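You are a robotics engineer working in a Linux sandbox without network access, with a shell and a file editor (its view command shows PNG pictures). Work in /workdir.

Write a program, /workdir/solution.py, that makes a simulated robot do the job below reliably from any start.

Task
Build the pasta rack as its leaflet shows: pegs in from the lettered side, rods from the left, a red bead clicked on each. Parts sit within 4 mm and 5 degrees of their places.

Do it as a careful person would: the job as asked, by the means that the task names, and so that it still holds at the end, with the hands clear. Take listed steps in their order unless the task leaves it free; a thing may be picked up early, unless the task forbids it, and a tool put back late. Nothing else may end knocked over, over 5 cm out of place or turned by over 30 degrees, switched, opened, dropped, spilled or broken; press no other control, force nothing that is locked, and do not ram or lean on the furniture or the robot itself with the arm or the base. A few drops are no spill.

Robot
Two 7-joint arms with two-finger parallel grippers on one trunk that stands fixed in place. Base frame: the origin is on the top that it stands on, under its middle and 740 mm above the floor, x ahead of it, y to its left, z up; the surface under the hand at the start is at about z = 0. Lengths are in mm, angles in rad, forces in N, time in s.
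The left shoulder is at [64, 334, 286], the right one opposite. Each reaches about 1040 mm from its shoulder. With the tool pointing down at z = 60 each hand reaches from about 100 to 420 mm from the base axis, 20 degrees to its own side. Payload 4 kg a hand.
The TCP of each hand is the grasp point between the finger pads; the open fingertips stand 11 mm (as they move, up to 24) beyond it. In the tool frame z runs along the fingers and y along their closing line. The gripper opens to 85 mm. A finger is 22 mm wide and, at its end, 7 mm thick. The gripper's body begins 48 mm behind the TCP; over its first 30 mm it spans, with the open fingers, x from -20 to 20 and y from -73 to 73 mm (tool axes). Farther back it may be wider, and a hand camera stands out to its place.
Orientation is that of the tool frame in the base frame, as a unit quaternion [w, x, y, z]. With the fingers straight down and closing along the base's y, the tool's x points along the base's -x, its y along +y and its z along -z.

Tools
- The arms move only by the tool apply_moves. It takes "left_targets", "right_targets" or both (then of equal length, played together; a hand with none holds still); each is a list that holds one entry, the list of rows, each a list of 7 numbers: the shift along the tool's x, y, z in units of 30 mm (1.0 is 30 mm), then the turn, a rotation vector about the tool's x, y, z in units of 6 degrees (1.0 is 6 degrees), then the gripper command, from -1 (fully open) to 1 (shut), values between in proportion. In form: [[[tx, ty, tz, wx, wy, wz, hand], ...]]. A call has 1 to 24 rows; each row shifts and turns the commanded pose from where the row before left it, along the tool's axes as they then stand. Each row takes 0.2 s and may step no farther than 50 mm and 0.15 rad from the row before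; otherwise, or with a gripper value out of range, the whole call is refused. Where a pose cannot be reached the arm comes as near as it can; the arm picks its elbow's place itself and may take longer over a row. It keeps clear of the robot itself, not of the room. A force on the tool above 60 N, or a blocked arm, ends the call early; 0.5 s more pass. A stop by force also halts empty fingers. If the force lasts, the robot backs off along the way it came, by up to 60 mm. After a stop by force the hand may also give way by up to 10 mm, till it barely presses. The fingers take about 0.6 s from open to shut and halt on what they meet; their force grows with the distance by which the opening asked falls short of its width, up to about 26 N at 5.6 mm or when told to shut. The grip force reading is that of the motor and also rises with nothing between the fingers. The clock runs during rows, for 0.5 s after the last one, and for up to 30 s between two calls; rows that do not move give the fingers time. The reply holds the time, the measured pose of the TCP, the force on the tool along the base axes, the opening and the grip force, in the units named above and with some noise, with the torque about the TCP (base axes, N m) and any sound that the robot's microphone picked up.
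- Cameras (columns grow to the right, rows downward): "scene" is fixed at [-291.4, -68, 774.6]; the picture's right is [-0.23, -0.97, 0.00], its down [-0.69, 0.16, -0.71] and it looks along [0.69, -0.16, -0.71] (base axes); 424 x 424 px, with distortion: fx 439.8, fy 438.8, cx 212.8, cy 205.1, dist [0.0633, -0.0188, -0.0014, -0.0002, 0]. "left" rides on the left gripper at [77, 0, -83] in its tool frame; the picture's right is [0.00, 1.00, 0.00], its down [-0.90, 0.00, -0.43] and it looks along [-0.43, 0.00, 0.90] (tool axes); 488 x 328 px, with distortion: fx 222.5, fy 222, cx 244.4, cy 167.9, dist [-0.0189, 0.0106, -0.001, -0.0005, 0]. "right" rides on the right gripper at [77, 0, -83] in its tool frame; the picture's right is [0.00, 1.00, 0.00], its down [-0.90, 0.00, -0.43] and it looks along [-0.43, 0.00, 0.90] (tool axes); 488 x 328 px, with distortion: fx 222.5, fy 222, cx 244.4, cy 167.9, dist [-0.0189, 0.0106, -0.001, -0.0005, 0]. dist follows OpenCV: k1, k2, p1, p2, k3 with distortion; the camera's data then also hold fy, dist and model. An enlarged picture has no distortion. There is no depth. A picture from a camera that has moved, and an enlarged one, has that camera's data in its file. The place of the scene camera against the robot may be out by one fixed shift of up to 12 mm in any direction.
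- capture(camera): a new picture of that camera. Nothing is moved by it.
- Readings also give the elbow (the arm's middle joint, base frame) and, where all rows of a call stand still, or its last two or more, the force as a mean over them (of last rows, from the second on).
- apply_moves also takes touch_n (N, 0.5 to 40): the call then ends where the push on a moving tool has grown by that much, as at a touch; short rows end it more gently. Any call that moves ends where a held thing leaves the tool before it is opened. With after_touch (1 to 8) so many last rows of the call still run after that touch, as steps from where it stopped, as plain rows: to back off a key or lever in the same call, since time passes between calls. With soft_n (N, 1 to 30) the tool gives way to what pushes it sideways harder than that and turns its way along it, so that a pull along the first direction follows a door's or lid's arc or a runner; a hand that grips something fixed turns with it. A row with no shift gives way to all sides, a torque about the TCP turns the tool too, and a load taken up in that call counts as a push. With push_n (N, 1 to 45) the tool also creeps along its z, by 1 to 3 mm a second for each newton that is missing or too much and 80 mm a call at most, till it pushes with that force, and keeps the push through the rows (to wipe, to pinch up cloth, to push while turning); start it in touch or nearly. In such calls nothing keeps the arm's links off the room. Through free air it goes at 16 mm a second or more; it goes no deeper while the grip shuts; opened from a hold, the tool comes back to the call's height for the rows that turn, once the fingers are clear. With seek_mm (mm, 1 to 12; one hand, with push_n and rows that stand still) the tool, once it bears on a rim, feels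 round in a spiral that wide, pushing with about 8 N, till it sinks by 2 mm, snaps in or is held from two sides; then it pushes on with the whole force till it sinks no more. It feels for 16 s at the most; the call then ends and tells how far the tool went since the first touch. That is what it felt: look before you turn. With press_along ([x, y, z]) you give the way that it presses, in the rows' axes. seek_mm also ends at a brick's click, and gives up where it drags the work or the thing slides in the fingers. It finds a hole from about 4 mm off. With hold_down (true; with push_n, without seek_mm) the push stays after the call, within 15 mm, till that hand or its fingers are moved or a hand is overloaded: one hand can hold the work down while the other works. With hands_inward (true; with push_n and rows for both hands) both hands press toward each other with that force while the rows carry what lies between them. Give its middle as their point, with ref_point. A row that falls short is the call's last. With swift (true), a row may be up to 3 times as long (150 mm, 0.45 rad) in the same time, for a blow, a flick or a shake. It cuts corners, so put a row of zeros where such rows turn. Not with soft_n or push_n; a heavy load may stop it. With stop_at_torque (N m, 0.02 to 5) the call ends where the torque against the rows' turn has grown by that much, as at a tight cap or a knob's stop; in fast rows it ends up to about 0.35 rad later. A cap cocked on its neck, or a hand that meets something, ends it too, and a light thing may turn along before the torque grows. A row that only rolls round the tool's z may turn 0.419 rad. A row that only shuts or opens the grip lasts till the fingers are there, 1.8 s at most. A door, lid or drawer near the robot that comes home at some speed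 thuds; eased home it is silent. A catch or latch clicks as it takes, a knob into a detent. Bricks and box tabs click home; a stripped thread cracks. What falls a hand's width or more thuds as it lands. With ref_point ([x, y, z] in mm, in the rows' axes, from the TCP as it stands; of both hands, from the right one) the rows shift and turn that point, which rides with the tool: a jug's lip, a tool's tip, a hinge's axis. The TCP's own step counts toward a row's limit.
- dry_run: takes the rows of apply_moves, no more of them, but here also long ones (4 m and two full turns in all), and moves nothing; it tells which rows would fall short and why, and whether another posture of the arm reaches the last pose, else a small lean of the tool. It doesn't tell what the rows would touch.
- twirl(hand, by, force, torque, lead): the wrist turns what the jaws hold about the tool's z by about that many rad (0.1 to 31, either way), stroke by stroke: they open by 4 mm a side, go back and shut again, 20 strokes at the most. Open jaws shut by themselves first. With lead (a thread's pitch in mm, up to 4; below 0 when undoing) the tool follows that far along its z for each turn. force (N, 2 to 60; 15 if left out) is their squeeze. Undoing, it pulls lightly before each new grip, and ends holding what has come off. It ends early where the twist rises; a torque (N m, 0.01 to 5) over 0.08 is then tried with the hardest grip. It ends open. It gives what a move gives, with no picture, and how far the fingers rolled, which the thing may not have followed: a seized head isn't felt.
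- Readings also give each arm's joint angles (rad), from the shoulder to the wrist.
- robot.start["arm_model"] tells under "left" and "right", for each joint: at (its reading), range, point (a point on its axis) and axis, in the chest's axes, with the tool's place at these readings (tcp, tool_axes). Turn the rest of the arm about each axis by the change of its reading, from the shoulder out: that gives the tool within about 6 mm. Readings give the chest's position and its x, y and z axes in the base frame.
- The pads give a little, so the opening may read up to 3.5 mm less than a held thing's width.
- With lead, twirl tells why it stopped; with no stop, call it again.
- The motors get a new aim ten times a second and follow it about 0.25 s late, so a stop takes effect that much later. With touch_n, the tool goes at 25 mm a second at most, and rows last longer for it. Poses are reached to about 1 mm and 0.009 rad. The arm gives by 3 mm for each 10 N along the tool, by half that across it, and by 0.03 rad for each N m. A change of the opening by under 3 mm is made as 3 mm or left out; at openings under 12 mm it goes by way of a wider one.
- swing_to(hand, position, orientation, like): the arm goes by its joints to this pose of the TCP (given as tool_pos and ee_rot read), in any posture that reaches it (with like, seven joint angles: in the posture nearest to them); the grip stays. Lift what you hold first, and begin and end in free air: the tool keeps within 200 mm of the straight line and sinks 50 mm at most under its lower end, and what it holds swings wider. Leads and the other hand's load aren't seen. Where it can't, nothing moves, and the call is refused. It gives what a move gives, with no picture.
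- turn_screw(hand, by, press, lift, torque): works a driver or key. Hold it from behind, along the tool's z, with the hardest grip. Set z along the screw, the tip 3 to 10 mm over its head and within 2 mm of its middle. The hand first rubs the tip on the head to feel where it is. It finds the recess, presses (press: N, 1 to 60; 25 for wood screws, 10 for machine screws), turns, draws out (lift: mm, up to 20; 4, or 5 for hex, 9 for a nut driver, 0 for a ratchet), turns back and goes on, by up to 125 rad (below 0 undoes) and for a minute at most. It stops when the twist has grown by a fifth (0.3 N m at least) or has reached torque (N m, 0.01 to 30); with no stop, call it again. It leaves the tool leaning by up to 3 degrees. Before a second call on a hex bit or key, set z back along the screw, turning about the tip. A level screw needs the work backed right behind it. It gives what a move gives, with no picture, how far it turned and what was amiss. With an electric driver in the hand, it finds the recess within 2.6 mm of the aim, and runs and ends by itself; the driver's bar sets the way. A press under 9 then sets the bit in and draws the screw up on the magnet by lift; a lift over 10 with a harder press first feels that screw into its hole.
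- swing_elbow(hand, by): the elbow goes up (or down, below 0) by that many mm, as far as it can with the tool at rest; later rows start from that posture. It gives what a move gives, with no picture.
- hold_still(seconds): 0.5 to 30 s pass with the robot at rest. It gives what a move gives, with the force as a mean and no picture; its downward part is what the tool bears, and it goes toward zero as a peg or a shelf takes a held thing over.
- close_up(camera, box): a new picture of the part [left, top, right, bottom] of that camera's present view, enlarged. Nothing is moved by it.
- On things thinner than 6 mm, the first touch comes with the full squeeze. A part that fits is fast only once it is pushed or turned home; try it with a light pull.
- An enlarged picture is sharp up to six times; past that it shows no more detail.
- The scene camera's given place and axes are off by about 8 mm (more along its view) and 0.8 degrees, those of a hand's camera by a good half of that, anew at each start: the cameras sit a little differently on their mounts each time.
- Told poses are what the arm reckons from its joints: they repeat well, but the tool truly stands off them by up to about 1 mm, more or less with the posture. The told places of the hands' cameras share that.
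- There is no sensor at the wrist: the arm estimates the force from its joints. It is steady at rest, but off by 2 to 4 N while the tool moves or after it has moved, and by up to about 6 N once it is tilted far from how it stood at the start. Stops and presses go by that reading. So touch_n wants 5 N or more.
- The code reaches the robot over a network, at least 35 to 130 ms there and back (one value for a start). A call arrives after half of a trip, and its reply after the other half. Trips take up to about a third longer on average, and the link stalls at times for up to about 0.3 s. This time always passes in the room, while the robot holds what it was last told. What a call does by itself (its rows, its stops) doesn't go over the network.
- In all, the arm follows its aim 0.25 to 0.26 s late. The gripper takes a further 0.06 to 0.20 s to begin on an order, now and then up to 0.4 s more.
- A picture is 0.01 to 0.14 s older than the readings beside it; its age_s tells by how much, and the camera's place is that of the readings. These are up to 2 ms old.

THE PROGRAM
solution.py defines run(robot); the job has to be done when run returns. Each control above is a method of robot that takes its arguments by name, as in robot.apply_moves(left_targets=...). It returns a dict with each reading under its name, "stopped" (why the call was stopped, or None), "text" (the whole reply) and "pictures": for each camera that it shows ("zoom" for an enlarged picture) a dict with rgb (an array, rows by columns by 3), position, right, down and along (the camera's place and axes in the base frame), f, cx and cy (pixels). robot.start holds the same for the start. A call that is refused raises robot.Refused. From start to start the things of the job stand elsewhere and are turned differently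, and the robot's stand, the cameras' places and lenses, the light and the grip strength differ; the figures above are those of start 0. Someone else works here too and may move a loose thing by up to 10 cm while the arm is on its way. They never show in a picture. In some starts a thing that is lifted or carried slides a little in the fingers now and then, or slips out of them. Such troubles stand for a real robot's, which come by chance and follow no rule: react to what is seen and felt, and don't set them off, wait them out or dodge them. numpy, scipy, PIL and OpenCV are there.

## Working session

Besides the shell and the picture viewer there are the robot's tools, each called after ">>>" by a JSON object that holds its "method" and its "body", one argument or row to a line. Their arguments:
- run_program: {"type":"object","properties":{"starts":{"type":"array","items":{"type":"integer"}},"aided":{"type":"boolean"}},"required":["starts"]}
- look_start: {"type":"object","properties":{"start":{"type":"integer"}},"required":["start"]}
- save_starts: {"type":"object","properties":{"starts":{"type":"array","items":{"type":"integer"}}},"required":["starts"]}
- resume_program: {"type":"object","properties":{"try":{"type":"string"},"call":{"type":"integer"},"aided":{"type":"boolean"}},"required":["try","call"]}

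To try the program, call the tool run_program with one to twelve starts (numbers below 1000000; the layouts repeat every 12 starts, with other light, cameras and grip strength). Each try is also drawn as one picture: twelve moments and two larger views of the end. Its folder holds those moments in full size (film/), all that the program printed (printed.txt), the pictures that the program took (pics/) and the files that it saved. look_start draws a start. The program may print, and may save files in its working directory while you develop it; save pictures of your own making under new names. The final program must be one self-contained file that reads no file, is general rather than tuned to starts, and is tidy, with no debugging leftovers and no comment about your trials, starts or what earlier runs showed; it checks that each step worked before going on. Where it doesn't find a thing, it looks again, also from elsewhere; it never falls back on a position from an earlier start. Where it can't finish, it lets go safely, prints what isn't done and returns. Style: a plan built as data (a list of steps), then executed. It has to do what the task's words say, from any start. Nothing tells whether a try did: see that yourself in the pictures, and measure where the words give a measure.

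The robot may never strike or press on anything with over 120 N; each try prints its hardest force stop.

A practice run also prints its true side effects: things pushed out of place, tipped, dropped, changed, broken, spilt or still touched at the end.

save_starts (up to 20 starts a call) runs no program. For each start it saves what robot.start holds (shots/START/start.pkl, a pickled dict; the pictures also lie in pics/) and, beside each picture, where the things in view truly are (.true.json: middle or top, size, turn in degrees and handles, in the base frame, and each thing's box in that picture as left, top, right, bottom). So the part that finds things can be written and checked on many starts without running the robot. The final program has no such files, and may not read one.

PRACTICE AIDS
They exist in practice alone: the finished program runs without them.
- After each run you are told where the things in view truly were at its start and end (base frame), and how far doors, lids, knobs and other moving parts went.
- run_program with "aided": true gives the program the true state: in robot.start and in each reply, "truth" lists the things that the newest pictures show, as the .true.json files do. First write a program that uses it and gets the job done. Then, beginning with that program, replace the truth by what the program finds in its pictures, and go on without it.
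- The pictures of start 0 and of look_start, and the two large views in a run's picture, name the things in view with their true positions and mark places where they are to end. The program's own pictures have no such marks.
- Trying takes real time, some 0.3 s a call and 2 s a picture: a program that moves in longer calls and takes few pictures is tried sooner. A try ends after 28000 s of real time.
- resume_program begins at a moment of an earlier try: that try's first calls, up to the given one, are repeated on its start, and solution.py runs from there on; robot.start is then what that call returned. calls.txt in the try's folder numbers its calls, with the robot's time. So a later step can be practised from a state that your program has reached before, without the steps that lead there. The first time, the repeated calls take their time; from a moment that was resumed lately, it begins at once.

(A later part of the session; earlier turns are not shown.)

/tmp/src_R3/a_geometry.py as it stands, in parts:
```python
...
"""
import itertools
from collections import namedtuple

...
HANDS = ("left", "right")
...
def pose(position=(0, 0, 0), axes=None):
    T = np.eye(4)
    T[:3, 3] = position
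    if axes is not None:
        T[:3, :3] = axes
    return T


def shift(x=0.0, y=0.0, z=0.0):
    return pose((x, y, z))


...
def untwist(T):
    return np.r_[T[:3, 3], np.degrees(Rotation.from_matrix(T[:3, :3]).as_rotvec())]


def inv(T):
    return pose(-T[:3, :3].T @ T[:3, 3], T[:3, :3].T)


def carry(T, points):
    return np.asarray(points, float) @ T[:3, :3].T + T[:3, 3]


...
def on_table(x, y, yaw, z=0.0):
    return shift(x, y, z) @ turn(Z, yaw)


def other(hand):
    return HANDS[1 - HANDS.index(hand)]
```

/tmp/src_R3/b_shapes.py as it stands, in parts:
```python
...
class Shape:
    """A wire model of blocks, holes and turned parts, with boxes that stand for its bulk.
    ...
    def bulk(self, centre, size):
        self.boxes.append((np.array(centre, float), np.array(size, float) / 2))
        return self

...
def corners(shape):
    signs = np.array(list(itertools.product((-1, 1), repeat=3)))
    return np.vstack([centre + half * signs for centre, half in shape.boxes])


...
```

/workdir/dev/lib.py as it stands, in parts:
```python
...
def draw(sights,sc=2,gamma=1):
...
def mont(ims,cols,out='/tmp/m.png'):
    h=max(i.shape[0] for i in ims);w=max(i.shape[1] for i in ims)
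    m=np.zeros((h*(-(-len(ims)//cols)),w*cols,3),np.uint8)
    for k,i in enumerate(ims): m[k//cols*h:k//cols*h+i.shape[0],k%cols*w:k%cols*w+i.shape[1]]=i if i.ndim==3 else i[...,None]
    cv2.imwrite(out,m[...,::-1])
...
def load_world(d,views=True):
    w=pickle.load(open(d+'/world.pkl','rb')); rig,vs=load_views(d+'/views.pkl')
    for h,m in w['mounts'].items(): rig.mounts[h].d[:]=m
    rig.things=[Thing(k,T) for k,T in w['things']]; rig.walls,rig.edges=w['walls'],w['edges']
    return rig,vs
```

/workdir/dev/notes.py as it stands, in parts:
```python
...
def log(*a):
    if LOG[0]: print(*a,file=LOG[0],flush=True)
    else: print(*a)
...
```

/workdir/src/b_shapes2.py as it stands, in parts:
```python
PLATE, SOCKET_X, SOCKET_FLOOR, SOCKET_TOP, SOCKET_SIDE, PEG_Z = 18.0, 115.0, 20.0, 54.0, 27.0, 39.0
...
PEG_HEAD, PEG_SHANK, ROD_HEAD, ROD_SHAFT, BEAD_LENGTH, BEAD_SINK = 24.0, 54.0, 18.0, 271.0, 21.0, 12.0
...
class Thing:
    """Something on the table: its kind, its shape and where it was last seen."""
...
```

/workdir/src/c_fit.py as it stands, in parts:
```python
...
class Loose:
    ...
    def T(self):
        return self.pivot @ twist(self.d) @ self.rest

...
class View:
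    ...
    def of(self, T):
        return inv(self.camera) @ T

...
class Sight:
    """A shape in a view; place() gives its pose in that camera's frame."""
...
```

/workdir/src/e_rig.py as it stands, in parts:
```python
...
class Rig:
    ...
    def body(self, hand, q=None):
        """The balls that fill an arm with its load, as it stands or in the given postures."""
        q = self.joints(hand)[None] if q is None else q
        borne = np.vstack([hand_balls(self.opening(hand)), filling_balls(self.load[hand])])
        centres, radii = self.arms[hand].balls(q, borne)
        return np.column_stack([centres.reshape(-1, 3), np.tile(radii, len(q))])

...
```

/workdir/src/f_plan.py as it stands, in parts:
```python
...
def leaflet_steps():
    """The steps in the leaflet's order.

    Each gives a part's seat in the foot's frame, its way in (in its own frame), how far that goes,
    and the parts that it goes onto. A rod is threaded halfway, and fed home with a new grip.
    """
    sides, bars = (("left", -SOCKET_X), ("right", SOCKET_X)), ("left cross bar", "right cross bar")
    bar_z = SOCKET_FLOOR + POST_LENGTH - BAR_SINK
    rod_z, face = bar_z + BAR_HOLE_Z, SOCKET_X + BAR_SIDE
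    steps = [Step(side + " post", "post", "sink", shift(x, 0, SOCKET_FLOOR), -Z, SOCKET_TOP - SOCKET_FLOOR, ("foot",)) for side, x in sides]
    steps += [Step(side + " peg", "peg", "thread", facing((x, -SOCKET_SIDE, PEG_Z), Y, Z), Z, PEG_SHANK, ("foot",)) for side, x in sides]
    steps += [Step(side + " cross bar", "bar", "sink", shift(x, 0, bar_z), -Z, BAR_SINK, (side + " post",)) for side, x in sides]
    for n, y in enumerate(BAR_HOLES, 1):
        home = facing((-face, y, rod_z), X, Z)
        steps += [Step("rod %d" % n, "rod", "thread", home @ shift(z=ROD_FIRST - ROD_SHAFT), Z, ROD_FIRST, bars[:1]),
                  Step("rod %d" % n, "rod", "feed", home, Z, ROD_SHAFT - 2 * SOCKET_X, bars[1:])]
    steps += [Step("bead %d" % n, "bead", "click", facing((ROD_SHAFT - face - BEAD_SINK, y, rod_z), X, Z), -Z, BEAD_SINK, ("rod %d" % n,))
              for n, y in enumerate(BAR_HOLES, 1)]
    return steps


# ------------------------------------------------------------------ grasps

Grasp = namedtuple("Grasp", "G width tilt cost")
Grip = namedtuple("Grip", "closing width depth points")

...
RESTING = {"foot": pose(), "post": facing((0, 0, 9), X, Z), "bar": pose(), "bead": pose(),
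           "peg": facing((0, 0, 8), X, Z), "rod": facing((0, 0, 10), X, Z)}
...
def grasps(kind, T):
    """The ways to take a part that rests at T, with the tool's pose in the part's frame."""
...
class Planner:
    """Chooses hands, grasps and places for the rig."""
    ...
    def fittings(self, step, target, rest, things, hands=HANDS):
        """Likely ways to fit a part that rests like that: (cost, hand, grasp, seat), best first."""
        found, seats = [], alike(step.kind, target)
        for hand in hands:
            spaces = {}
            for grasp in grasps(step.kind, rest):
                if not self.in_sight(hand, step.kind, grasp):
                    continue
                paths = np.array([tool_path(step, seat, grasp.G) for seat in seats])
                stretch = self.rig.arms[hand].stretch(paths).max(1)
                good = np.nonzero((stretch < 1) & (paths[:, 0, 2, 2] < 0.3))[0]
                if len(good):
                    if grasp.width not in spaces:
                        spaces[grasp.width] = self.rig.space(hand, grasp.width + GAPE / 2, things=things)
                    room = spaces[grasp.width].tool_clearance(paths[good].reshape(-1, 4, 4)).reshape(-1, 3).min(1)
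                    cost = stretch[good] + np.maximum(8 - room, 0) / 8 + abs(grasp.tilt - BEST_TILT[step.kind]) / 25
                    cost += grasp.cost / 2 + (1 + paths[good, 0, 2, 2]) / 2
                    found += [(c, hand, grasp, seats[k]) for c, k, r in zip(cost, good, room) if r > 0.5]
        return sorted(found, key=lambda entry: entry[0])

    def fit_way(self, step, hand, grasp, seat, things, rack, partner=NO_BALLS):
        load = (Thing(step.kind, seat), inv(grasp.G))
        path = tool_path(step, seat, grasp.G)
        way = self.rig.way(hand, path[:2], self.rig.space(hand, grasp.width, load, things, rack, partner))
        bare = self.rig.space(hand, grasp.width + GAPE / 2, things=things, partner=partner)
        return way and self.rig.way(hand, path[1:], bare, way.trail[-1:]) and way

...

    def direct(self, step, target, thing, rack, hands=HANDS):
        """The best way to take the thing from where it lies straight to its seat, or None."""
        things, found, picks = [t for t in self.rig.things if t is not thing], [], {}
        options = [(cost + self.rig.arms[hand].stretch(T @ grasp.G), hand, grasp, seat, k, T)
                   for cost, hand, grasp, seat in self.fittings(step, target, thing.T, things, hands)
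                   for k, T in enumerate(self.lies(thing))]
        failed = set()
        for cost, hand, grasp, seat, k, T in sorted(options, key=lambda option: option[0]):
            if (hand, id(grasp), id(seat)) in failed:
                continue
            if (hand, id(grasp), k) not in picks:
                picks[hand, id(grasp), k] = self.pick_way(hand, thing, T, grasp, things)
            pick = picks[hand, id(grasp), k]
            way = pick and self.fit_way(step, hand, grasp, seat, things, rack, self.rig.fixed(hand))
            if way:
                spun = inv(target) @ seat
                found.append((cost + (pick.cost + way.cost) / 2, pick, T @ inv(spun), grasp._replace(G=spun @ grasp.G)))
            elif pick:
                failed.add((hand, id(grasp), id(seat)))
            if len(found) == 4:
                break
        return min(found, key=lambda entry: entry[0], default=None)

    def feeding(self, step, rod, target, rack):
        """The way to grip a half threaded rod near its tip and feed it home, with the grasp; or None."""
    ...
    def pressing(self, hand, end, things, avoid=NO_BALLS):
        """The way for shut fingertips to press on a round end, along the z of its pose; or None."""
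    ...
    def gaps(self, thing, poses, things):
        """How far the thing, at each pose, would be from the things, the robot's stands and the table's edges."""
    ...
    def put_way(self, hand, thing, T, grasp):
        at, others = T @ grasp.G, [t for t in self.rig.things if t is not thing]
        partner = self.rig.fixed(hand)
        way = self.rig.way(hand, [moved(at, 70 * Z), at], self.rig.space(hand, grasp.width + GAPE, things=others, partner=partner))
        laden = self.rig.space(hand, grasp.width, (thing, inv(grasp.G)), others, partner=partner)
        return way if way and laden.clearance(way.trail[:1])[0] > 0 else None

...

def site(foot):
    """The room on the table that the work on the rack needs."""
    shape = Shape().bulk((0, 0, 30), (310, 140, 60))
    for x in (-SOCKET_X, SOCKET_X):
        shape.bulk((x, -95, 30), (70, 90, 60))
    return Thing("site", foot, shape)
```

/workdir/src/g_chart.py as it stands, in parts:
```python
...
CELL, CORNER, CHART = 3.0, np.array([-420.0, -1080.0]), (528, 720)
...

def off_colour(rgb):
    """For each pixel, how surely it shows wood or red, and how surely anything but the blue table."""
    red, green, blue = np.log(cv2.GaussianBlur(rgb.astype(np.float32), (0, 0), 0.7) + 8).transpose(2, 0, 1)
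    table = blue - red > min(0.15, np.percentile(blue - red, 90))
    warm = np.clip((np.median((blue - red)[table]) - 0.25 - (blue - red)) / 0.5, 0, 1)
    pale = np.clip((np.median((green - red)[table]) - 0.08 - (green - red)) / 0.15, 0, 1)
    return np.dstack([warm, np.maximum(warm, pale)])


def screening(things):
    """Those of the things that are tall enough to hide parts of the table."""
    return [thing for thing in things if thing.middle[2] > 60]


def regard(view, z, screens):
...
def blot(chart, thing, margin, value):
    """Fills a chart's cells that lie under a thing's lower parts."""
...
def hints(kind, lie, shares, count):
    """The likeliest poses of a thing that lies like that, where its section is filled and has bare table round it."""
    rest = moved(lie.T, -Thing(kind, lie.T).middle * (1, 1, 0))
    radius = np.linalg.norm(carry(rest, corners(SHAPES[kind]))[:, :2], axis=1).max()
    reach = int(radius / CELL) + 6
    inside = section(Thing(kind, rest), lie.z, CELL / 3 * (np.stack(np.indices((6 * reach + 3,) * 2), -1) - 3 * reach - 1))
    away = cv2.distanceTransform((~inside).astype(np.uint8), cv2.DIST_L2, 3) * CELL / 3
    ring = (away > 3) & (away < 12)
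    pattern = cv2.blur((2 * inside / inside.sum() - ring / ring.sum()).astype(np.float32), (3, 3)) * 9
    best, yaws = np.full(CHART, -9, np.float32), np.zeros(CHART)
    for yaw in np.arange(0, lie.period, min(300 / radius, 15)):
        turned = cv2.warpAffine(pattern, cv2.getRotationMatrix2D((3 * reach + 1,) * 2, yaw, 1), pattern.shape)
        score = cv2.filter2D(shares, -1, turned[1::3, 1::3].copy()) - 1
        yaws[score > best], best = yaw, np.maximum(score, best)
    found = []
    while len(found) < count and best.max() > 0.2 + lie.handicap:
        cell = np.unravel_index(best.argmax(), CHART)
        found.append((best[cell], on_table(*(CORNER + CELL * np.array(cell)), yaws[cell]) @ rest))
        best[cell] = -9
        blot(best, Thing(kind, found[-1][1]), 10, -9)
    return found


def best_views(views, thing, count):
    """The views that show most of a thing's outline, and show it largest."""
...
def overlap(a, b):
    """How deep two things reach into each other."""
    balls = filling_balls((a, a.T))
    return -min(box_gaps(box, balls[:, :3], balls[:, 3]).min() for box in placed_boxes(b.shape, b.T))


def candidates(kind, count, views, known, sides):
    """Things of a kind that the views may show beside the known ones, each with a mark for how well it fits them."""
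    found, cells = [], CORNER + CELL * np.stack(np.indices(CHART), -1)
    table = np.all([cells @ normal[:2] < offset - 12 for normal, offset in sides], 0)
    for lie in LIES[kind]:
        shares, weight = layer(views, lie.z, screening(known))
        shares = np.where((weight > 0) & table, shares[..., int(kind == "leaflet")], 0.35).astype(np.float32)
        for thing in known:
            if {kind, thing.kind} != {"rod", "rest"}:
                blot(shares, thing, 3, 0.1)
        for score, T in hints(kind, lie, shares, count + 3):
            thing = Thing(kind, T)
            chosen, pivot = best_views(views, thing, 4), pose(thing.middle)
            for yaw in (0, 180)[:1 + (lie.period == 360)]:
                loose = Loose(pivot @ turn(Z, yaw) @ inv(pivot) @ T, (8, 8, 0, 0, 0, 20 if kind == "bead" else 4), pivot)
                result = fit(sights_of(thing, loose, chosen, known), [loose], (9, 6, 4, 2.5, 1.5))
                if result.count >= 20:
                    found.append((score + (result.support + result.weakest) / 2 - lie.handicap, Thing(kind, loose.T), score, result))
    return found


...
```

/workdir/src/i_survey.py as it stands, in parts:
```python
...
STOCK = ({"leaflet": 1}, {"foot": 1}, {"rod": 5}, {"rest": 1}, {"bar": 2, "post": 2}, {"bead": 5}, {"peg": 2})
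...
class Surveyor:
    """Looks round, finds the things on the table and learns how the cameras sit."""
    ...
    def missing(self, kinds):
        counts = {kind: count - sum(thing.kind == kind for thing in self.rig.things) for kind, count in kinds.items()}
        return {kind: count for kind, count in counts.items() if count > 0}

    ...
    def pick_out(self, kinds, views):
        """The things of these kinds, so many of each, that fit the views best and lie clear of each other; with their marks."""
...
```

View /tmp/m.png

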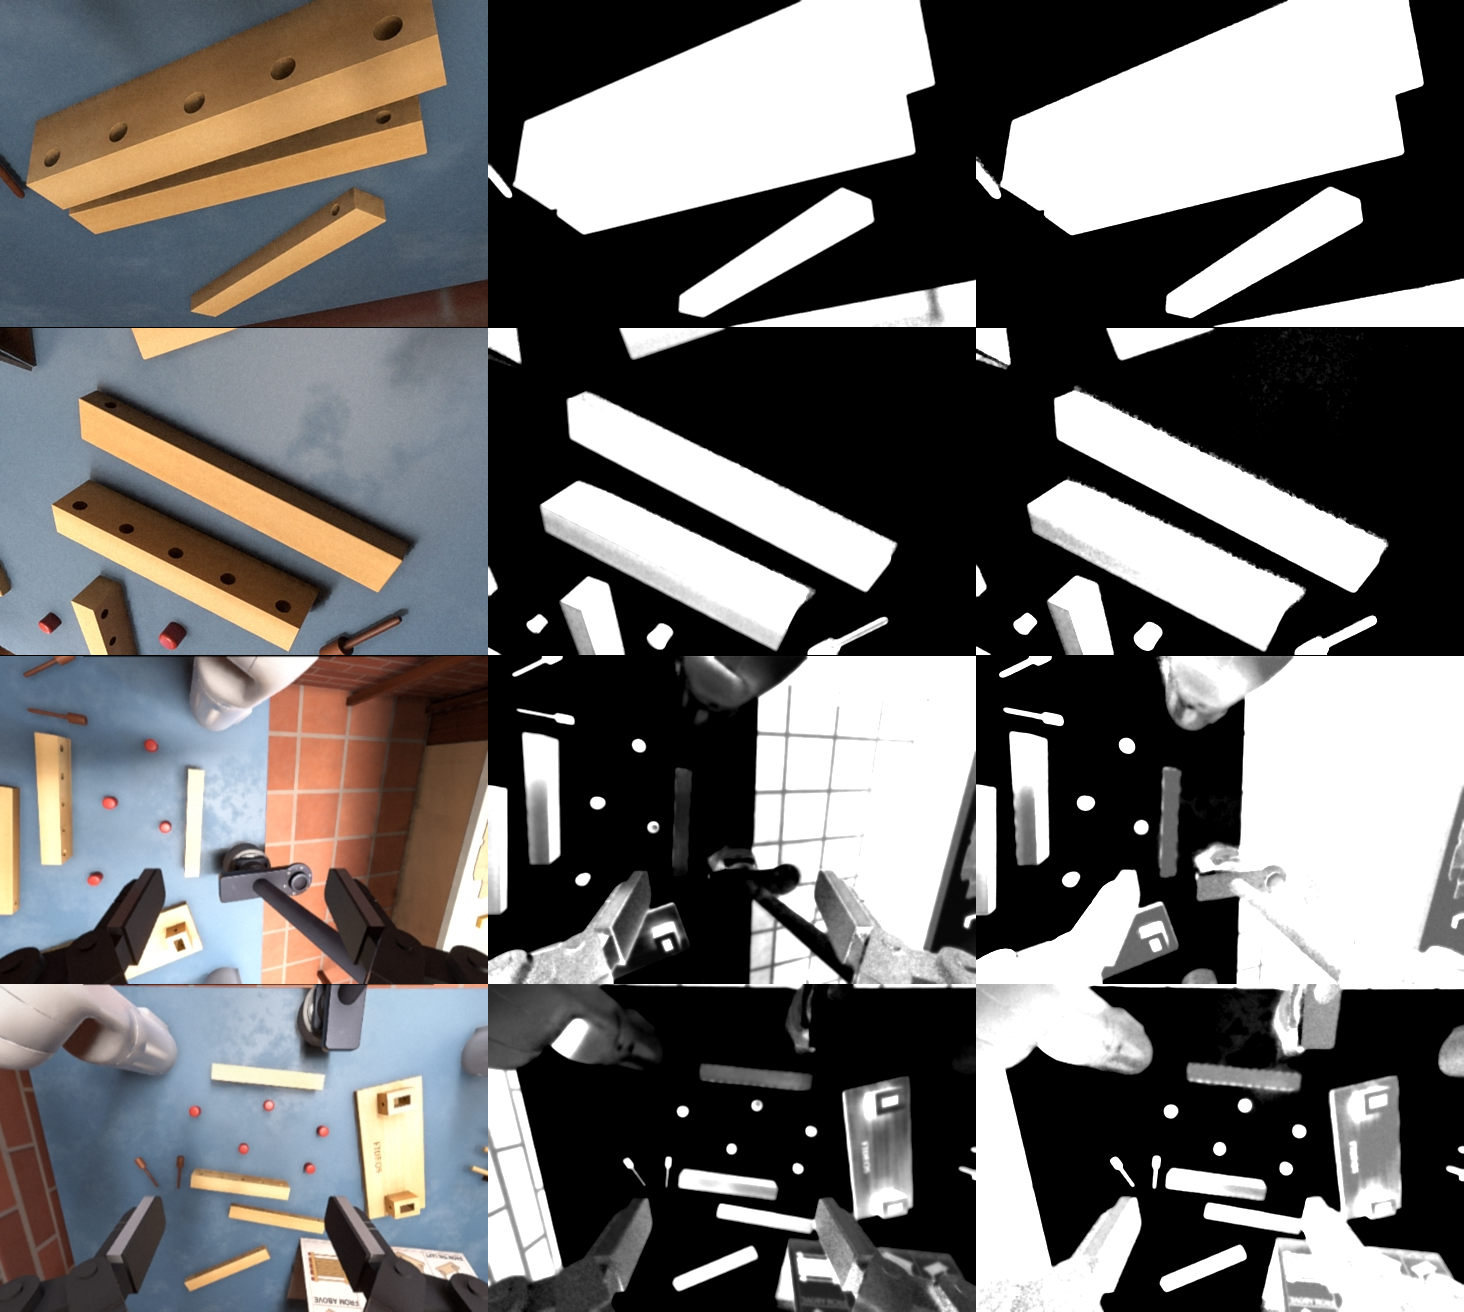

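```bash
cd /workdir && python3 - <<'E'
p='/workdir/src/g_chart.py'; s=open(p).read()
a=s.index('def off_colour'); b=s.index('def screening')
s=s[:a]+'''def off_colour(rgb):
    """For each pixel, how surely it shows wood or red, and how surely anything but the blue table."""
    rgb = cv2.GaussianBlur(rgb.astype(np.float32), (0, 0), 0.7)
    red, green, blue = np.log(rgb + 8).transpose(2, 0, 1)
    table = blue - red > min(0.1, np.percentile(blue - red, 90))
    nearby = [cv2.blur(part * table, (61, 61)) for part in (blue - red, np.float32(1))]
    tint = (nearby[0] + 0.02 * np.median((blue - red)[table])) / (nearby[1] + 0.02)
    glare = np.clip((rgb[..., 0] - 235) / 12, 0, 1) * np.clip((red - blue) / 0.05 + 0.5, 0, 1)
    warm = np.maximum(np.clip((tint - 0.2 - (blue - red)) / 0.4, 0, 1), glare)
    pale = np.clip((np.median((green - red)[table]) - 0.08 - (green - red)) / 0.15, 0, 1)
    return np.dstack([warm, np.maximum(warm, pale)]).astype(np.float32)


'''+s[b:]
a=s.index('    pattern = cv2.blur((2'); b=s.index('    found = []\n    while len(found)')
s=s[:a]+'''    patterns = [cv2.blur((mask / mask.sum()).astype(np.float32), (3, 3)) * 9 for mask in (inside, ring)]
    charts = 2 * shares, -np.clip(1.6 * shares - 0.6, 0, 1)
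    best, yaws = np.full(CHART, -9, np.float32), np.zeros(CHART)
    for yaw in np.arange(0, lie.period, min(300 / radius, 15)):
        spin = cv2.getRotationMatrix2D((3 * reach + 1,) * 2, yaw, 1)
        score = sum(cv2.filter2D(chart, -1, cv2.warpAffine(pattern, spin, pattern.shape)[1::3, 1::3].copy())
                    for chart, pattern in zip(charts, patterns)) - 1
        yaws[score > best], best = yaw, np.maximum(score, best)
'''+s[b:]
s=s.replace("spin = cv2.getRot","warp = cv2.getRot").replace("warpAffine(pattern, spin,","warpAffine(pattern, warp,")
s=s.replace('''    """The likeliest poses of a thing that lies like that, where its section is filled and has bare table round it."""''','''    """The likeliest poses of a thing that lies like that: its section is filled, and some views show bare table round it."""''')
open(p,'w').write(s)
E
cat > /tmp/t5.py <<'E'
exec(open('/workdir/dev/lib.py').read())
sys.path.insert(0,'/workdir/dev'); from layouts import truth
LIKELY=0.7
def note(*a): pass
for d in sys.argv[1:]:
    t0=time.time(); rig,views=load_world(d); S=Surveyor(rig); rig.things=[]; out=[]
    for kinds in STOCK:
        f=S.pick_out({k:n+1 for k,n in kinds.items()},views)
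        for k,n in kinds.items():
            ts=[t for t in f if t.kind==k]; rig.things+=ts[:n]
            out.append('%s %.2f/%.2f'%(k,f[ts[n-1]] if len(ts)>=n else 0,f[ts[n]] if len(ts)>n else 0))
    print(d[5:],' '.join(out),'%.0fs'%(time.time()-t0),flush=True)
E
(python3 /tmp/t5.py runs/033_start{0,5} runs/034_start{1,2,3,4} > /tmp/o1 2>&1 &  python3 /tmp/t5.py runs/034_start{7,8,9,10,11} > /tmp/o2 2>&1; wait); cat /tmp/o1 /tmp/o2
```

```text
033_start0 leaflet 1.82/0.74 foot 1.84/0.00 rod 1.43/0.00 rest 1.57/0.00 bar 1.56/0.94 post 1.61/0.79 bead 1.86/1.21 peg 1.73/0.86 72s
033_start5 leaflet 1.73/0.00 foot 1.84/0.00 rod 1.48/0.74 rest 1.45/0.00 bar 1.63/0.82 post 1.44/0.00 bead 1.72/1.20 peg 1.68/1.14 67s
034_start1 leaflet 1.72/0.00 foot 1.84/0.00 rod 1.47/0.77 rest 1.43/0.00 bar 1.55/0.00 post 1.64/0.72 bead 1.73/1.14 peg 1.56/1.28 70s
034_start2 leaflet 1.62/0.00 foot 1.80/0.00 rod 1.59/0.00 rest 1.53/0.00 bar 1.40/0.72 post 1.52/0.00 bead 1.51/1.09 peg 1.45/0.80 71s
034_start3 leaflet 1.58/0.00 foot 1.72/0.00 rod 1.40/0.00 rest 1.49/0.00 bar 1.46/0.00 post 1.49/0.00 bead 1.74/1.15 peg 1.61/0.86 68s
034_start4 leaflet 1.74/0.00 foot 1.67/0.00 rod 1.36/0.00 rest 1.62/0.00 bar 1.56/0.00 post 1.38/0.00 bead 1.83/1.30 peg 1.59/1.37 62s
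034_start7 leaflet 1.65/0.00 foot 1.82/0.00 rod 1.59/0.82 rest 1.62/0.00 bar 1.45/0.72 post 1.43/0.70 bead 1.66/1.11 peg 1.67/0.78 70s
034_start8 leaflet 1.34/0.00 foot 1.86/0.00 rod 1.55/0.00 rest 1.57/0.00 bar 1.45/0.00 post 1.66/0.00 bead 1.71/1.25 peg 1.64/1.08 68s
034_start9 leaflet 1.57/0.00 foot 1.79/0.00 rod 1.49/0.00 rest 1.65/0.00 bar 1.66/0.00 post 1.49/0.00 bead 1.76/1.02 peg 1.47/1.21 70s
034_start10 leaflet 1.70/0.78 foot 1.85/0.00 rod 1.60/0.00 rest 1.64/0.00 bar 1.53/0.00 post 1.59/0.00 bead 1.65/1.22 peg 1.65/1.17 69s
034_start11 leaflet 1.58/0.00 foot 1.66/0.00 rod 1.45/0.94 rest 1.43/0.00 bar 1.51/1.10 post 1.35/0.87 bead 1.57/0.98 peg 1.56/1.02 71s
```

```bash
cd /workdir && cat > /tmp/t6.py <<'E'
exec(open('/workdir/dev/lib.py').read())
ims=[]
for s in (1,2,8,9,4):
    d='runs/034_start%d'%s; rig,views=load_world(d); S=Surveyor(rig)
    if S.missing({'bar':2}):
        rig.things+=S.pick_out(S.missing({'bar':2}),views)
        w=pickle.load(open(d+'/world.pkl','rb')); w['things']=[(t.kind,t.T) for t in rig.things]; pickle.dump(w,open(d+'/world.pkl','wb'))
    if s in (1,4,9):
      for t in S.pick_out({'peg':1,'bead':1},views):
        v=best_views(views,t,1)[0]; ims.append(draw([Sight(v,t.shape,lambda:v.of(t.T))],sc=1.2))
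mont(ims,3)
E
python3 /tmp/t6.py
```

```text
  + bar mid [ 393.5 -130.9   21.5] yaw 177.5 mark 1.59 score 0.69 sup 0.92 0.88
  + bar mid [191.2 -45.3  21.5] yaw 96.5 mark 1.55 score 0.76 sup 0.85 0.73
  + peg mid [722.8 123.8   8. ] yaw 83.1 mark 1.34 score 0.78 sup 0.46 0.45
  - bead mid [715.6  39.2  10.5] yaw 0.0 mark 1.01 score 0.57 sup 0.42 0.46
  + bar mid [ 310.4 -246.7   21.5] yaw 10.0 mark 1.52 score 0.56 sup 0.97 0.95
  + bar mid [ 389.2 -258.7   21.5] yaw 177.4 mark 1.40 score 0.51 sup 0.90 0.88
  + bar mid [ 167.4 -139.5   21.5] yaw 26.9 mark 1.45 score 0.67 sup 0.80 0.75
  + bar mid [ 335.2 -156.2   21.5] yaw 171.9 mark 1.74 score 0.84 sup 0.90 0.91
  + bar mid [ 110.2 -105.1   21.5] yaw 175.0 mark 1.66 score 0.79 sup 0.87 0.87
  - peg mid [728.7 157.8   8. ] yaw -92.8 mark 1.24 score 0.60 sup 0.55 0.52
  + peg mid [713.9 147.4   8. ] yaw 83.1 mark 1.33 score 0.62 sup 0.61 0.62
  - bead mid [706.5 189.6  11. ] yaw 178.2 mark 1.13 score 0.55 sup 0.64 0.67
```

View /tmp/m.png

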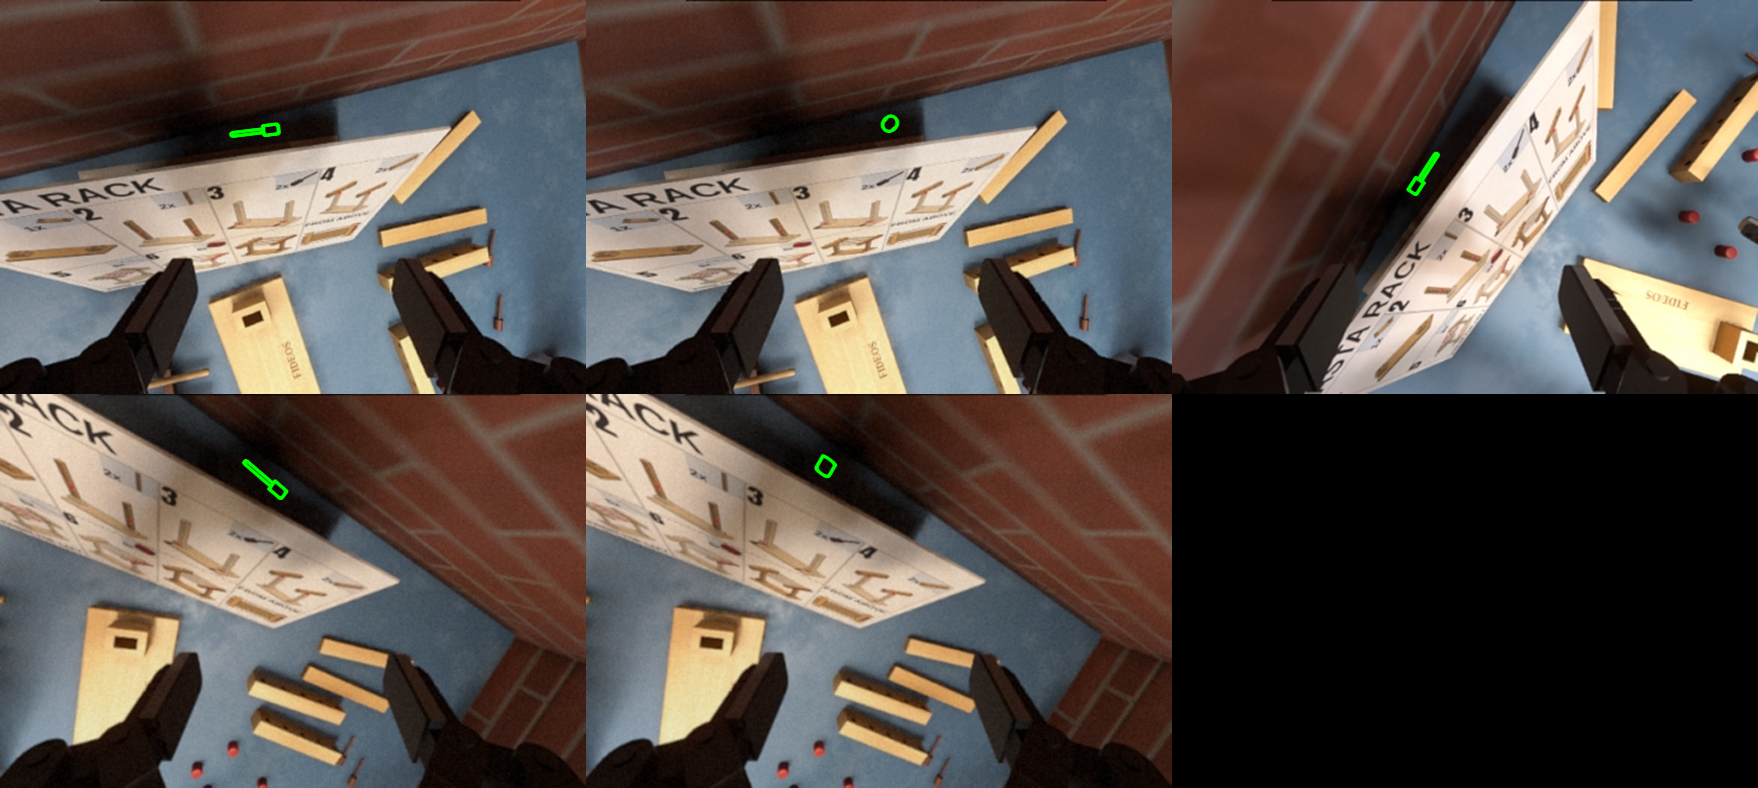

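```bash
cd /workdir && python3 - <<'E'
p='/workdir/src/g_chart.py'; s=open(p).read()
s=s.replace('''                blot(shares, thing, 3, 0.1)
''','''                blot(shares, thing, 3, 0.1)
            if thing.kind == "leaflet":
                blot(shares, Thing("leaflet", thing.T @ shift(y=100)), 3, 0.1)
''')
open(p,'w').write(s)
E
cat > /tmp/site.py <<'E'
exec(open('/workdir/dev/lib.py').read())
STEPS=leaflet_steps()
def trial(P,foot,fixed,step):
    rig=P.rig
    before=STEPS[:STEPS.index(step)] if False else STEPS[:[id(s) for s in STEPS].index(id(step))]
    rack={'foot':Thing('foot',foot),**{s.name:Thing(s.kind,foot@s.seat) for s in before}}
    rig.things=things=fixed+list(rack.values()); target=foot@step.seat
    if step.action=='feed':
        f=P.feeding(step,rack[step.name],target,list(rack.values())); return f and (f[0].cost,f[0].hand[0])
    for cost,hand,grasp,seat in P.fittings(step,target,RESTING[step.kind],things)[:12]:
        way=P.fit_way(step,hand,grasp,seat,things,list(rack.values()))
        if way and step.kind=='bead':
            pr=P.pressing(other(hand),rack[step.mates[0]].T@shift(z=-ROD_HEAD),things,rig.body(hand,way.trail[::2]))
            if not pr: return 'nopress'
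            return way.cost+cost,hand[0],pr.cost
        if way: return way.cost+cost,hand[0]
rig,views=load_world('runs/034_start3'); P=Planner(rig); fixed=[t for t in rig.things if t.kind in ('leaflet',)]
print([s.name for s in (STEPS[k] for k in (0,1,2,3,4,5,6,7,14,15,16,20))])
for x,y,yaw in eval(sys.argv[1]):
    t0=time.time(); out=[]
    for k in (0,1,2,3,4,5,6,7,14,15,16,20):
        r=trial(P,on_table(x,y,yaw),fixed,STEPS[k]); out.append('   --   ' if not r else r+' ' if isinstance(r,str) else '%3.1f%s%-4s'%(r[0],r[1],'%.1f'%r[2] if len(r)>2 else ''))
    print('%4d %4d %4d'%(x,y,yaw),' '.join(out),'%.0fs'%(time.time()-t0),flush=True)
E
(python3 /tmp/site.py "[(x,y,-90) for x in (260,300,340,380,420) for y in (-100,0,100)]" > /tmp/o1 2>&1 & python3 /tmp/site.py "[(330,0,a) for a in (-135,-120,-105,-75,-60,-45,-20,0,20,60,90,105,120,180)]" > /tmp/o2 2>&1; wait); cat /tmp/o1 /tmp/o2
```

```text
['left post', 'right post', 'left peg', 'right peg', 'left cross bar', 'right cross bar', 'rod 1', 'rod 1', 'rod 5', 'rod 5', 'bead 1', 'bead 5']
 260 -100  -90 2.1l     1.6r     4.1r     4.6l     1.7r     1.7r     3.1l     1.6l     1.7l     2.0l        --       --    3s
 260    0  -90 1.1l     2.0r     4.5r     3.7l     1.4l     1.7r     3.4l     2.3l     1.8l     1.6l     6.1r4.8     --    2s
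 260  100  -90 1.7l     2.8r     4.0r     4.5l     1.4l     1.4l     3.3l     2.7l     2.3l     1.6l        --    4.5r4.3  2s
 300 -100  -90 2.3l     1.6r     4.0r     4.6l     1.5l     1.7r     2.8l     1.4l     1.5l     2.0l        --       --    3s
 300    0  -90 1.1l     2.0r     4.5r     3.7l     1.3l     1.7r     2.7l     2.1l     1.7l     1.9l     5.8r4.3     --    3s
 300  100  -90 1.7l     2.7r     4.0r     4.4l     1.3l     1.7r     3.3l     2.9l     2.4l     1.9l     5.5r4.2  4.8r4.2  2s
 340 -100  -90 2.5l     1.6r     3.9r     4.5l     1.5l     1.7r     2.2l     1.2l     1.5l     2.0l        --       --    3s
 340    0  -90 1.2l     2.0r     4.3r     3.7l     1.3l     1.7r     2.5l     1.8l     1.7l     2.0l     5.1r3.9     --    2s
 340  100  -90 1.7l     2.9r     3.9r     4.2l     1.3l     1.7r     2.8l     2.6l     1.8l     1.9l     5.3r4.1  4.1r4.0  3s
 380 -100  -90 1.9r     1.5r     3.9r     4.5l     1.5l     1.7r     1.8l     1.8l     1.5l     2.0l        --       --    3s
 380    0  -90 1.4l     1.9r     4.4r     3.7l     1.4l     1.7r     2.0l     1.5l     1.5l     2.0l        --       --    3s
 380  100  -90 1.7l     2.0l     3.9r     4.2l     1.3l     1.8r     2.9l     2.2l     1.8l     2.0l     4.8r3.7  4.1r4.1  3s
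 420 -100  -90 1.3r     1.4l     3.9r     3.9l     1.6l     1.7r     1.7l     1.6l     1.6l     2.0l        --    4.7r4.1  3s
 420    0  -90 1.3r     1.4l     4.4r     3.7l     1.6l     1.7r     2.1l     1.7l     1.6l     2.0l        --       --    2s
 420  100  -90 1.3r     1.4l     4.4r     4.2l     1.3l     1.8r     2.3l     1.8l     1.8l     2.0l     4.6r4.5  3.8r4.1  3s
['left post', 'right post', 'left peg', 'right peg', 'left cross bar', 'right cross bar', 'rod 1', 'rod 1', 'rod 5', 'rod 5', 'bead 1', 'bead 5']
 330    0 -135 1.6l     1.3l     4.0r     4.3r     2.3l     1.7l     2.9l     1.9l        --    1.7l        --       --    3s
 330    0 -120 1.7l     2.7r     4.6r     4.0r     1.8l     1.7r     2.2l     1.9l     3.0l     2.0l        --       --    2s
 330    0 -105 1.1l     2.5r     4.4r     4.4l     1.4l     1.7r     2.0l     2.0l     1.7l     2.0l        --       --    2s
 330    0  -75 1.5l     1.5r     4.0r     3.8l     1.4l     1.7r     5.0l     2.0l     1.9l     1.6l        --    5.1r3.8  3s
 330    0  -60 1.7l     1.2r     4.3l     4.0l     1.5l     2.1r        --    1.8l     2.9l     1.4l        --    5.9r4.3  3s
 330    0  -45 1.3r     1.1r     4.4l     4.8l     1.9r     2.2r     6.1r     2.0r        --    1.8l        --    4.8r6.8  3s
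 330    0  -20 1.5r     1.2r     3.9l     4.2r     2.1r     2.1r        --    1.4l     4.1r     2.0r     7.1r5.9  6.9r5.7  3s
 330    0    0 1.6r     1.8l     4.2l     4.0r     1.8r     2.1r     3.7l     1.8l     4.0r     2.0r        --       --    3s
 330    0   20 1.3l     1.6l     4.2r     3.9r     2.1l     2.0l     4.0l     2.4l        --    1.5r     5.9l5.7  5.6l5.8  4s
 330    0   60 2.2r     1.7l     4.2r     4.2r     1.7r     1.8l        --    1.5r        --    2.1r     4.1l4.4  4.0l9.1  3s
 330    0   90 1.7r     1.9l     4.3r     4.7l     1.7r     1.3l        --    2.0r        --    2.0r     3.8l4.6  5.0l4.2  3s
 330    0  105 1.6r     2.4l     4.4l     4.1l     1.7r     1.4l     3.4r     2.1r     3.4r     2.1r     4.6l5.1     --    3s
 330    0  120 1.2r     2.8l     4.2l     3.9l     2.1r     1.5l     3.4r     2.2r     3.8r     2.1r     5.4l5.5     --    2s
 330    0  180 1.8l     1.6r     3.9l     4.6r     2.1r     1.8r        --    2.8l        --    3.2r        --       --    2s
```

```bash
cd /workdir && sed -i 's/\[:12\]:/[:80]:/; s/for k in (0,1,2,3,4,5,6,7,14,15,16,20):/for k in (6,14,16,18,20):/; s/return way.cost+cost,hand\[0\],pr.cost/return way.cost+cost,hand[0]+"%02d "%grasp.tilt,pr.cost/; /^print(\[s.name/d' /tmp/site.py
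(python3 /tmp/site.py "[(x,y,-90) for x in (260,320,380) for y in (-200,-100,0,100,200,300)]" > /tmp/o1 2>&1 & python3 /tmp/site.py "[(x,y,a) for a in (0,15,100) for x,y in ((300,200),(300,100),(300,0),(200,50),(300,-100),(300,450))]" > /tmp/o2 2>&1; wait); cat /tmp/o1 /tmp/o2
```

```text
 260 -200  -90 3.2l     1.6l        --       --       --    1s
 260 -100  -90 3.1l     1.7l     5.7r55 4.8  5.4r55 3.9  4.8r55 3.7  1s
 260    0  -90 3.4l     1.8l     6.1r38 4.8  5.1r27 3.9  4.6r27 3.7  1s
 260  100  -90 3.3l     2.3l     6.3r38 4.6  5.1r27 4.1  4.5r15 4.3  1s
 260  200  -90 3.1l     2.7l        --       --    4.5r15 4.4  1s
 260  300  -90    --       --       --       --    4.2r15 4.5  3s
 320 -200  -90 2.5l     1.5l        --       --       --    1s
 320 -100  -90 2.4l     1.5l     5.3r55 4.0  4.8r55 3.7  4.6r55 3.7  1s
 320    0  -90 2.5l     1.7l     5.4r27 3.9  4.5r27 3.8     --    2s
 320  100  -90 2.8l     1.8l     5.7r27 4.2  4.9r15 4.7  4.5r00 4.1  1s
 320  200  -90 3.2l     2.7l        --    4.9r15 4.4  4.5r00 4.5  1s
 320  300  -90    --       --       --       --    4.3r00 4.4  3s
 380 -200  -90 1.8l     1.5l        --       --       --    1s
 380 -100  -90 1.8l     1.5l     4.8r55 3.8  4.9r55 3.7  4.7r55 4.1  1s
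 380    0  -90 2.0l     1.5l     4.9r27 3.7  4.1r27 3.7     --    2s
 380  100  -90 2.9l     1.8l     4.8r27 3.7  5.0r00 4.2  4.1r00 4.1  1s
 380  200  -90 3.2l     2.2l     4.7r27 4.5  5.1r00 4.4  3.8r00 4.6  1s
 380  300  -90    --       --       --    4.8r00 4.4  3.9r00 4.1  2s
 300  200    0 3.3r        --       --       --       --    1s
 300  100    0    --    2.5r        --       --       --    1s
 300    0    0 4.4l     4.7r        --       --       --    1s
 200   50    0    --    2.7l     nopress  nopress  6.1l38 4.8  2s
 300 -100    0 2.4l        --       --       --       --    1s
 300  450    0    --    3.0l        --       --       --    1s
 300  200   15    --       --    6.0l55 4.5  7.3l47 3.8  6.4l55 5.8  3s
 300  100   15    --    3.0r     5.3l55 7.0  6.6l47 4.9  6.5l47 4.2  2s
 300    0   15 2.5l        --    5.9l55 5.9  6.0l47 7.2  nopress  2s
 200   50   15 3.5r     3.2l     5.5l27 5.1  nopress  5.6l27 5.3  2s
 300 -100   15    --       --    5.6l55 6.3  5.8l47 5.9  5.1l47 5.0  2s
 300  450   15    --    3.4l        --       --       --    1s
 300  200  100 1.6r     1.8r     4.2l00 3.9  4.5l00 3.7  5.4l00 3.9  1s
 300  100  100 1.6r     2.9r     4.4l00 3.9  4.8l15 3.7  5.9l27 4.0  1s
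 300    0  100 3.4r     4.7r     4.5l15 4.7  5.3l27 3.9  6.1l47 4.2  1s
 200   50  100 2.0r     3.7r     5.6l15 3.8  6.2l38 4.1     --    1s
 300 -100  100    --       --    5.0l15 3.8  5.3l38 3.9     --    3s
 300  450  100 1.6r     3.4l     6.0l55 3.9  5.7l55 3.9  5.4l55 3.6  1s
```

```bash
cd /workdir && grep -h -m3 'snap' runs/030_start10/printed.txt | cut -c1-250; python3 - <<'E'
p='/workdir/src/f_plan.py'; s=open(p).read()
s=s.replace('''        for hand in hands:
            spaces = {}
            for grasp in grasps(step.kind, rest):''','''        for hand in hands:
            if step.kind == "bead" and not self.pressing(other(hand), target @ shift(z=BEAD_SINK - ROD_SHAFT - ROD_HEAD), things):
                continue
            spaces = {}
            for grasp in grasps(step.kind, rest):''')
a=s.index('def site(foot):')
s=s[:a]
s+='''# ------------------------------------------------------------------ choosing where to build

def site(foot, margin=0):
    """The room on the table that the foot and the work on its pegs need."""
    shape = Shape().bulk((0, 0, 30), (300 + 2 * margin, 130 + 2 * margin, 60))
    for x in (-SOCKET_X, SOCKET_X):
        shape.bulk((x, -95, 30), (50 + 2 * margin, 70 + 2 * margin, 60))
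    return Thing("site", foot, shape)


def rack_before(step, foot):
    """The rack as it should stand on a foot at that pose when a step begins."""
    earlier = itertools.takewhile(lambda s: s is not step, FITTINGS)
    return {"foot": Thing("foot", foot), **{s.name: Thing(s.kind, foot @ s.seat) for s in earlier}}


class Rehearsal:
    """Plays the job through in thought, to find a place for the foot at which all steps can be done."""

    def __init__(self, planner, foot):
        self.planner, self.rig, self.foot = planner, planner.rig, foot
        self.fixed = [thing for thing in self.rig.things if thing.kind in ("leaflet", "rest")]
        self.parts = [thing for thing in self.rig.things if thing is not foot and thing not in self.fixed]

    @contextlib.contextmanager
    def stage(self, step, T, parts):
        """Lets the planner see the table as it would be at a step, with those of the parts that are still left then."""
        real, rack = self.rig.things, rack_before(step, T)
        later = {s.kind for s in FITTINGS if s.name not in rack}
        self.rig.things = self.fixed + list(rack.values()) + [part for part in parts if part.kind in later]
        try:
            yield rack
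        finally:
            self.rig.things = real

    def covered(self, T):
        return [part for part in self.parts if overlap(part, site(T)) > -10]

    def feasible(self, step, T):
        """Whether the step can be done at all with the foot at T."""
        with self.stage(step, T, []) as rack:
            target, things = T @ step.seat, self.rig.things
            if step.action == "feed":
                return bool(self.planner.feeding(step, rack[step.name], target, things))
            return any(self.planner.fit_way(step, hand, grasp, seat, things, list(rack.values()))
                       for _, hand, grasp, seat in self.planner.fittings(step, target, RESTING[step.kind], things)[:60])

    def effort(self, T):
        """A cost for doing the job with the foot at T, which counts the parts that must be moved or regripped."""
        total, spare = 0, [part for part in self.parts if part not in self.covered(T)]
        unused = list(spare)
        for step in FITTINGS:
            part = next((part for part in unused if part.kind == step.kind), None)
            if step.action != "feed":
                with self.stage(step, T, spare) as rack:
                    found = part and self.planner.direct(step, T @ step.seat, part, list(rack.values()), tries=1)
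                unused = [other_part for other_part in unused if other_part is not part]
                total += min(found[0], 7) if found else 10
        return total

    def ways_to_move(self, T, picks):
        with self.stage(FITTINGS[0], T, [part for part in self.parts if part not in self.covered(T)]) as rack:
            return [pick for pick in picks if self.planner.put_way(pick[1].hand, rack["foot"], T, pick[3])]

    def places(self):
        """Free places for the foot, first those across the robot's front that cover few parts and turn their left to the rods."""
        poses = np.array([on_table(x, y, yaw) for x in range(180, 520, 30) for y in range(-330, 331, 30) for yaw in range(0, 360, 10)
                          if abs(np.cos(np.radians(yaw))) < 0.8])
        stays = self.fixed + [part for part in self.parts if part.kind == "rod"]
        poses = poses[self.planner.gaps(site(pose()), poses, stays) > 20]
        rods = np.mean([part.middle for part in self.parts if part.kind == "rod"], 0)
        costs = 6 * poses[:, 0, 0] ** 2 + ((poses[:, :2, 3] - (340, 0)) ** 2 / (120 ** 2, 220 ** 2)).sum(1)
        costs += np.linalg.norm(poses[:, :3, 3] - 300 * poses[:, :3, 0] - rods, axis=1) / 300
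        for part in self.parts:
            points = (np.linalg.inv(poses)[:, None] @ np.insert(carry(part.T, corners(part.shape)), 3, 1, 1)[..., None])[..., :2, 0]
            costs += 0.5 * ((points.min(1) < (160, 75)) & (points.max(1) > (-160, -110))).all(1)
        while np.isfinite(costs.min()):
            T = poses[costs.argmin()]
            costs[costs.argmin()] = np.inf
            costs += 1.5 * np.exp(-((poses[:, :2, 3] - T[:2, 3]) ** 2).sum(1) / 50 ** 2 - ((poses[:, :2, 0] - T[:2, 0]) ** 2).sum(1) / 0.25 ** 2)
            yield T

    def best_place(self):
        """Where the foot should stand; the steps must stay feasible if it creeps a little from there."""
        picks, found, hardest = self.planner.picks(self.foot, 12), [], list(FITTINGS[::-1])
        for count, T in enumerate(itertools.chain([self.foot.T], itertools.islice(self.places(), 400))):
            if len(found) >= 5 or found and count > 80:
                break
            if count and not self.ways_to_move(T, picks):
                continue
            for creep in ((0, 0, 0), (8, 8, 1.5), (-8, -8, -1.5)):
                failed = next((k for k, step in enumerate(hardest) if not self.feasible(step, T @ on_table(*creep))), None)
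                if failed is not None:
                    hardest.insert(0, hardest.pop(failed))
                    break
            if failed is None or any(creep):
                found.append((self.effort(T) + 6 * (count > 0) + 20 * (failed is not None), T))
            note("site", (count, untwist(T)[[0, 1, 5]].round(), hardest[0].name if failed is not None else "", creep, found[-1][0] if found and found[-1][1] is T else None, len(self.covered(T))))
        return min(found, key=lambda entry: entry[0])[1] if found else None
'''
s=s.replace('''def direct(self, step, target, thing, rack, hands=HANDS):''','''def direct(self, step, target, thing, rack, hands=HANDS, tries=4):''').replace("if len(found) == 4:\n                break\n        return min(found","if len(found) == tries:\n                break\n        return min(found")
s=s.replace('''    return steps


# ------------------------------------------------------------------ grasps''','''    return steps


FITTINGS = leaflet_steps()


# ------------------------------------------------------------------ grasps''')
open(p,'w').write(s)
p='/workdir/src/a_geometry.py'; s=open(p).read()
s=s.replace("import itertools\n","import contextlib\nimport itertools\n"); open(p,'w').write(s)
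E
cat > /tmp/site2.py <<'E'
exec(open('/workdir/dev/lib.py').read())
for s in sys.argv[1:]:
    d=glob.glob('runs/03[34]_start'+s)[0]; rig,views=load_world(d); P=Planner(rig); t0=time.time(); LOG[0]=open('/tmp/site_%s.log'%s,'w')
    foot=[t for t in rig.things if t.kind=='foot'][0]; R=Rehearsal(P,foot); T=R.best_place()
    print(s,untwist(foot.T)[[0,1,5]].round(),'->',T is not None and (untwist(T)[[0,1,5]].round(),[p.kind for p in R.covered(T)]),'%.0fs'%(time.time()-t0),flush=True)
E
export OMP_NUM_THREADS=1 OPENBLAS_NUM_THREADS=1; (timeout 550 python3 /tmp/site2.py 3 > /tmp/o1 2>&1 & timeout 550 python3 /tmp/site2.py 0 > /tmp/o2 2>&1; wait); cat /tmp/o1 /tmp/o2; cat /tmp/site_3.log | head -30; head -30 /tmp/site_0.log
```

```text
#258 press -0.3 t=363.3 pos [ 278.5 -101.1  269.9] F [  0.1 -14.1  -3.8] M [0.25, 0.16, 0.3] open 21.6 44.7 | None | ['heard: snap']
#258    other t=363.3 pos [304.9 227.  269. ] F [ 1.2 15.4  0. ] M [0.36, 0.09, -0.05] open 0.0 34.7 | None | ['heard: snap']
3 [286. 206.  19.] -> (array([390., 150., -90.]), []) 101s
0 [ 345. -319. -145.] -> (array([ 360., -300.,   60.]), ['bead']) 119s
#0 site (0, array([286., 206.,  19.]), 'rod 5', (0, 0, 0), None, 0)
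#0 site (1, array([330., 150., -90.]), '', (-8, -8, -1.5), np.float64(64.72844211646982), 0)
#0 site (2, array([390., 150., -90.]), '', (-8, -8, -1.5), np.float64(62.74445579712107), 0)
#0 site (3, array([270., 150., -90.]), '', (-8, -8, -1.5), np.float64(68.11735294848843), 0)
#0 site (4, array([360.,  90., -80.]), '', (-8, -8, -1.5), np.float64(70.69058969501859), 1)
#0 site (5, array([ 390.,   90., -100.]), '', (-8, -8, -1.5), np.float64(74.2558831036215), 2)
#0 site (0, array([ 345., -319., -145.]), 'bead 1', (0, 0, 0), None, 0)
#0 site (1, array([270., 180.,  60.]), 'bead 1', (0, 0, 0), None, 0)
#0 site (2, array([210., 210.,  70.]), 'bead 1', (0, 0, 0), None, 0)
#0 site (3, array([ 300.,  180., -100.]), 'bead 1', (0, 0, 0), None, 0)
#0 site (4, array([ 390., -240.,   60.]), '', (-8, -8, -1.5), np.float64(140.76446858213862), 0)
#0 site (5, array([300., 180.,  50.]), 'bead 1', (0, 0, 0), None, 0)
#0 site (6, array([ 270.,  210., -100.]), 'bead 1', (0, 0, 0), None, 0)
#0 site (7, array([ 390., -300.,   80.]), '', (-8, -8, -1.5), np.float64(140.60560273922363), 1)
#0 site (8, array([ 270.,  180., -120.]), 'bead 1', (0, 0, 0), None, 0)
#0 site (9, array([240., 210.,  60.]), 'bead 1', (0, 0, 0), None, 0)
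#0 site (10, array([ 450., -330.,  -90.]), 'rod 5', (0, 0, 0), None, 2)
#0 site (11, array([ 330.,  150., -130.]), 'rod 5', (0, 0, 0), None, 0)
#0 site (12, array([ 420., -300.,   90.]), '', (-8, -8, -1.5), np.float64(141.76476668134154), 1)
#0 site (13, array([ 360., -300.,   60.]), '', (-8, -8, -1.5), np.float64(140.3798626332765), 1)
#0 site (14, array([ 450., -300., -110.]), 'rod 5', (0, 0, 0), None, 1)
#0 site (15, array([300., 210., -50.]), 'rod 5', (0, 0, 0), None, 0)
#0 site (16, array([ 450., -330.,  -70.]), 'bead 1', (-8, -8, -1.5), np.float64(149.4456954680716), 2)
```

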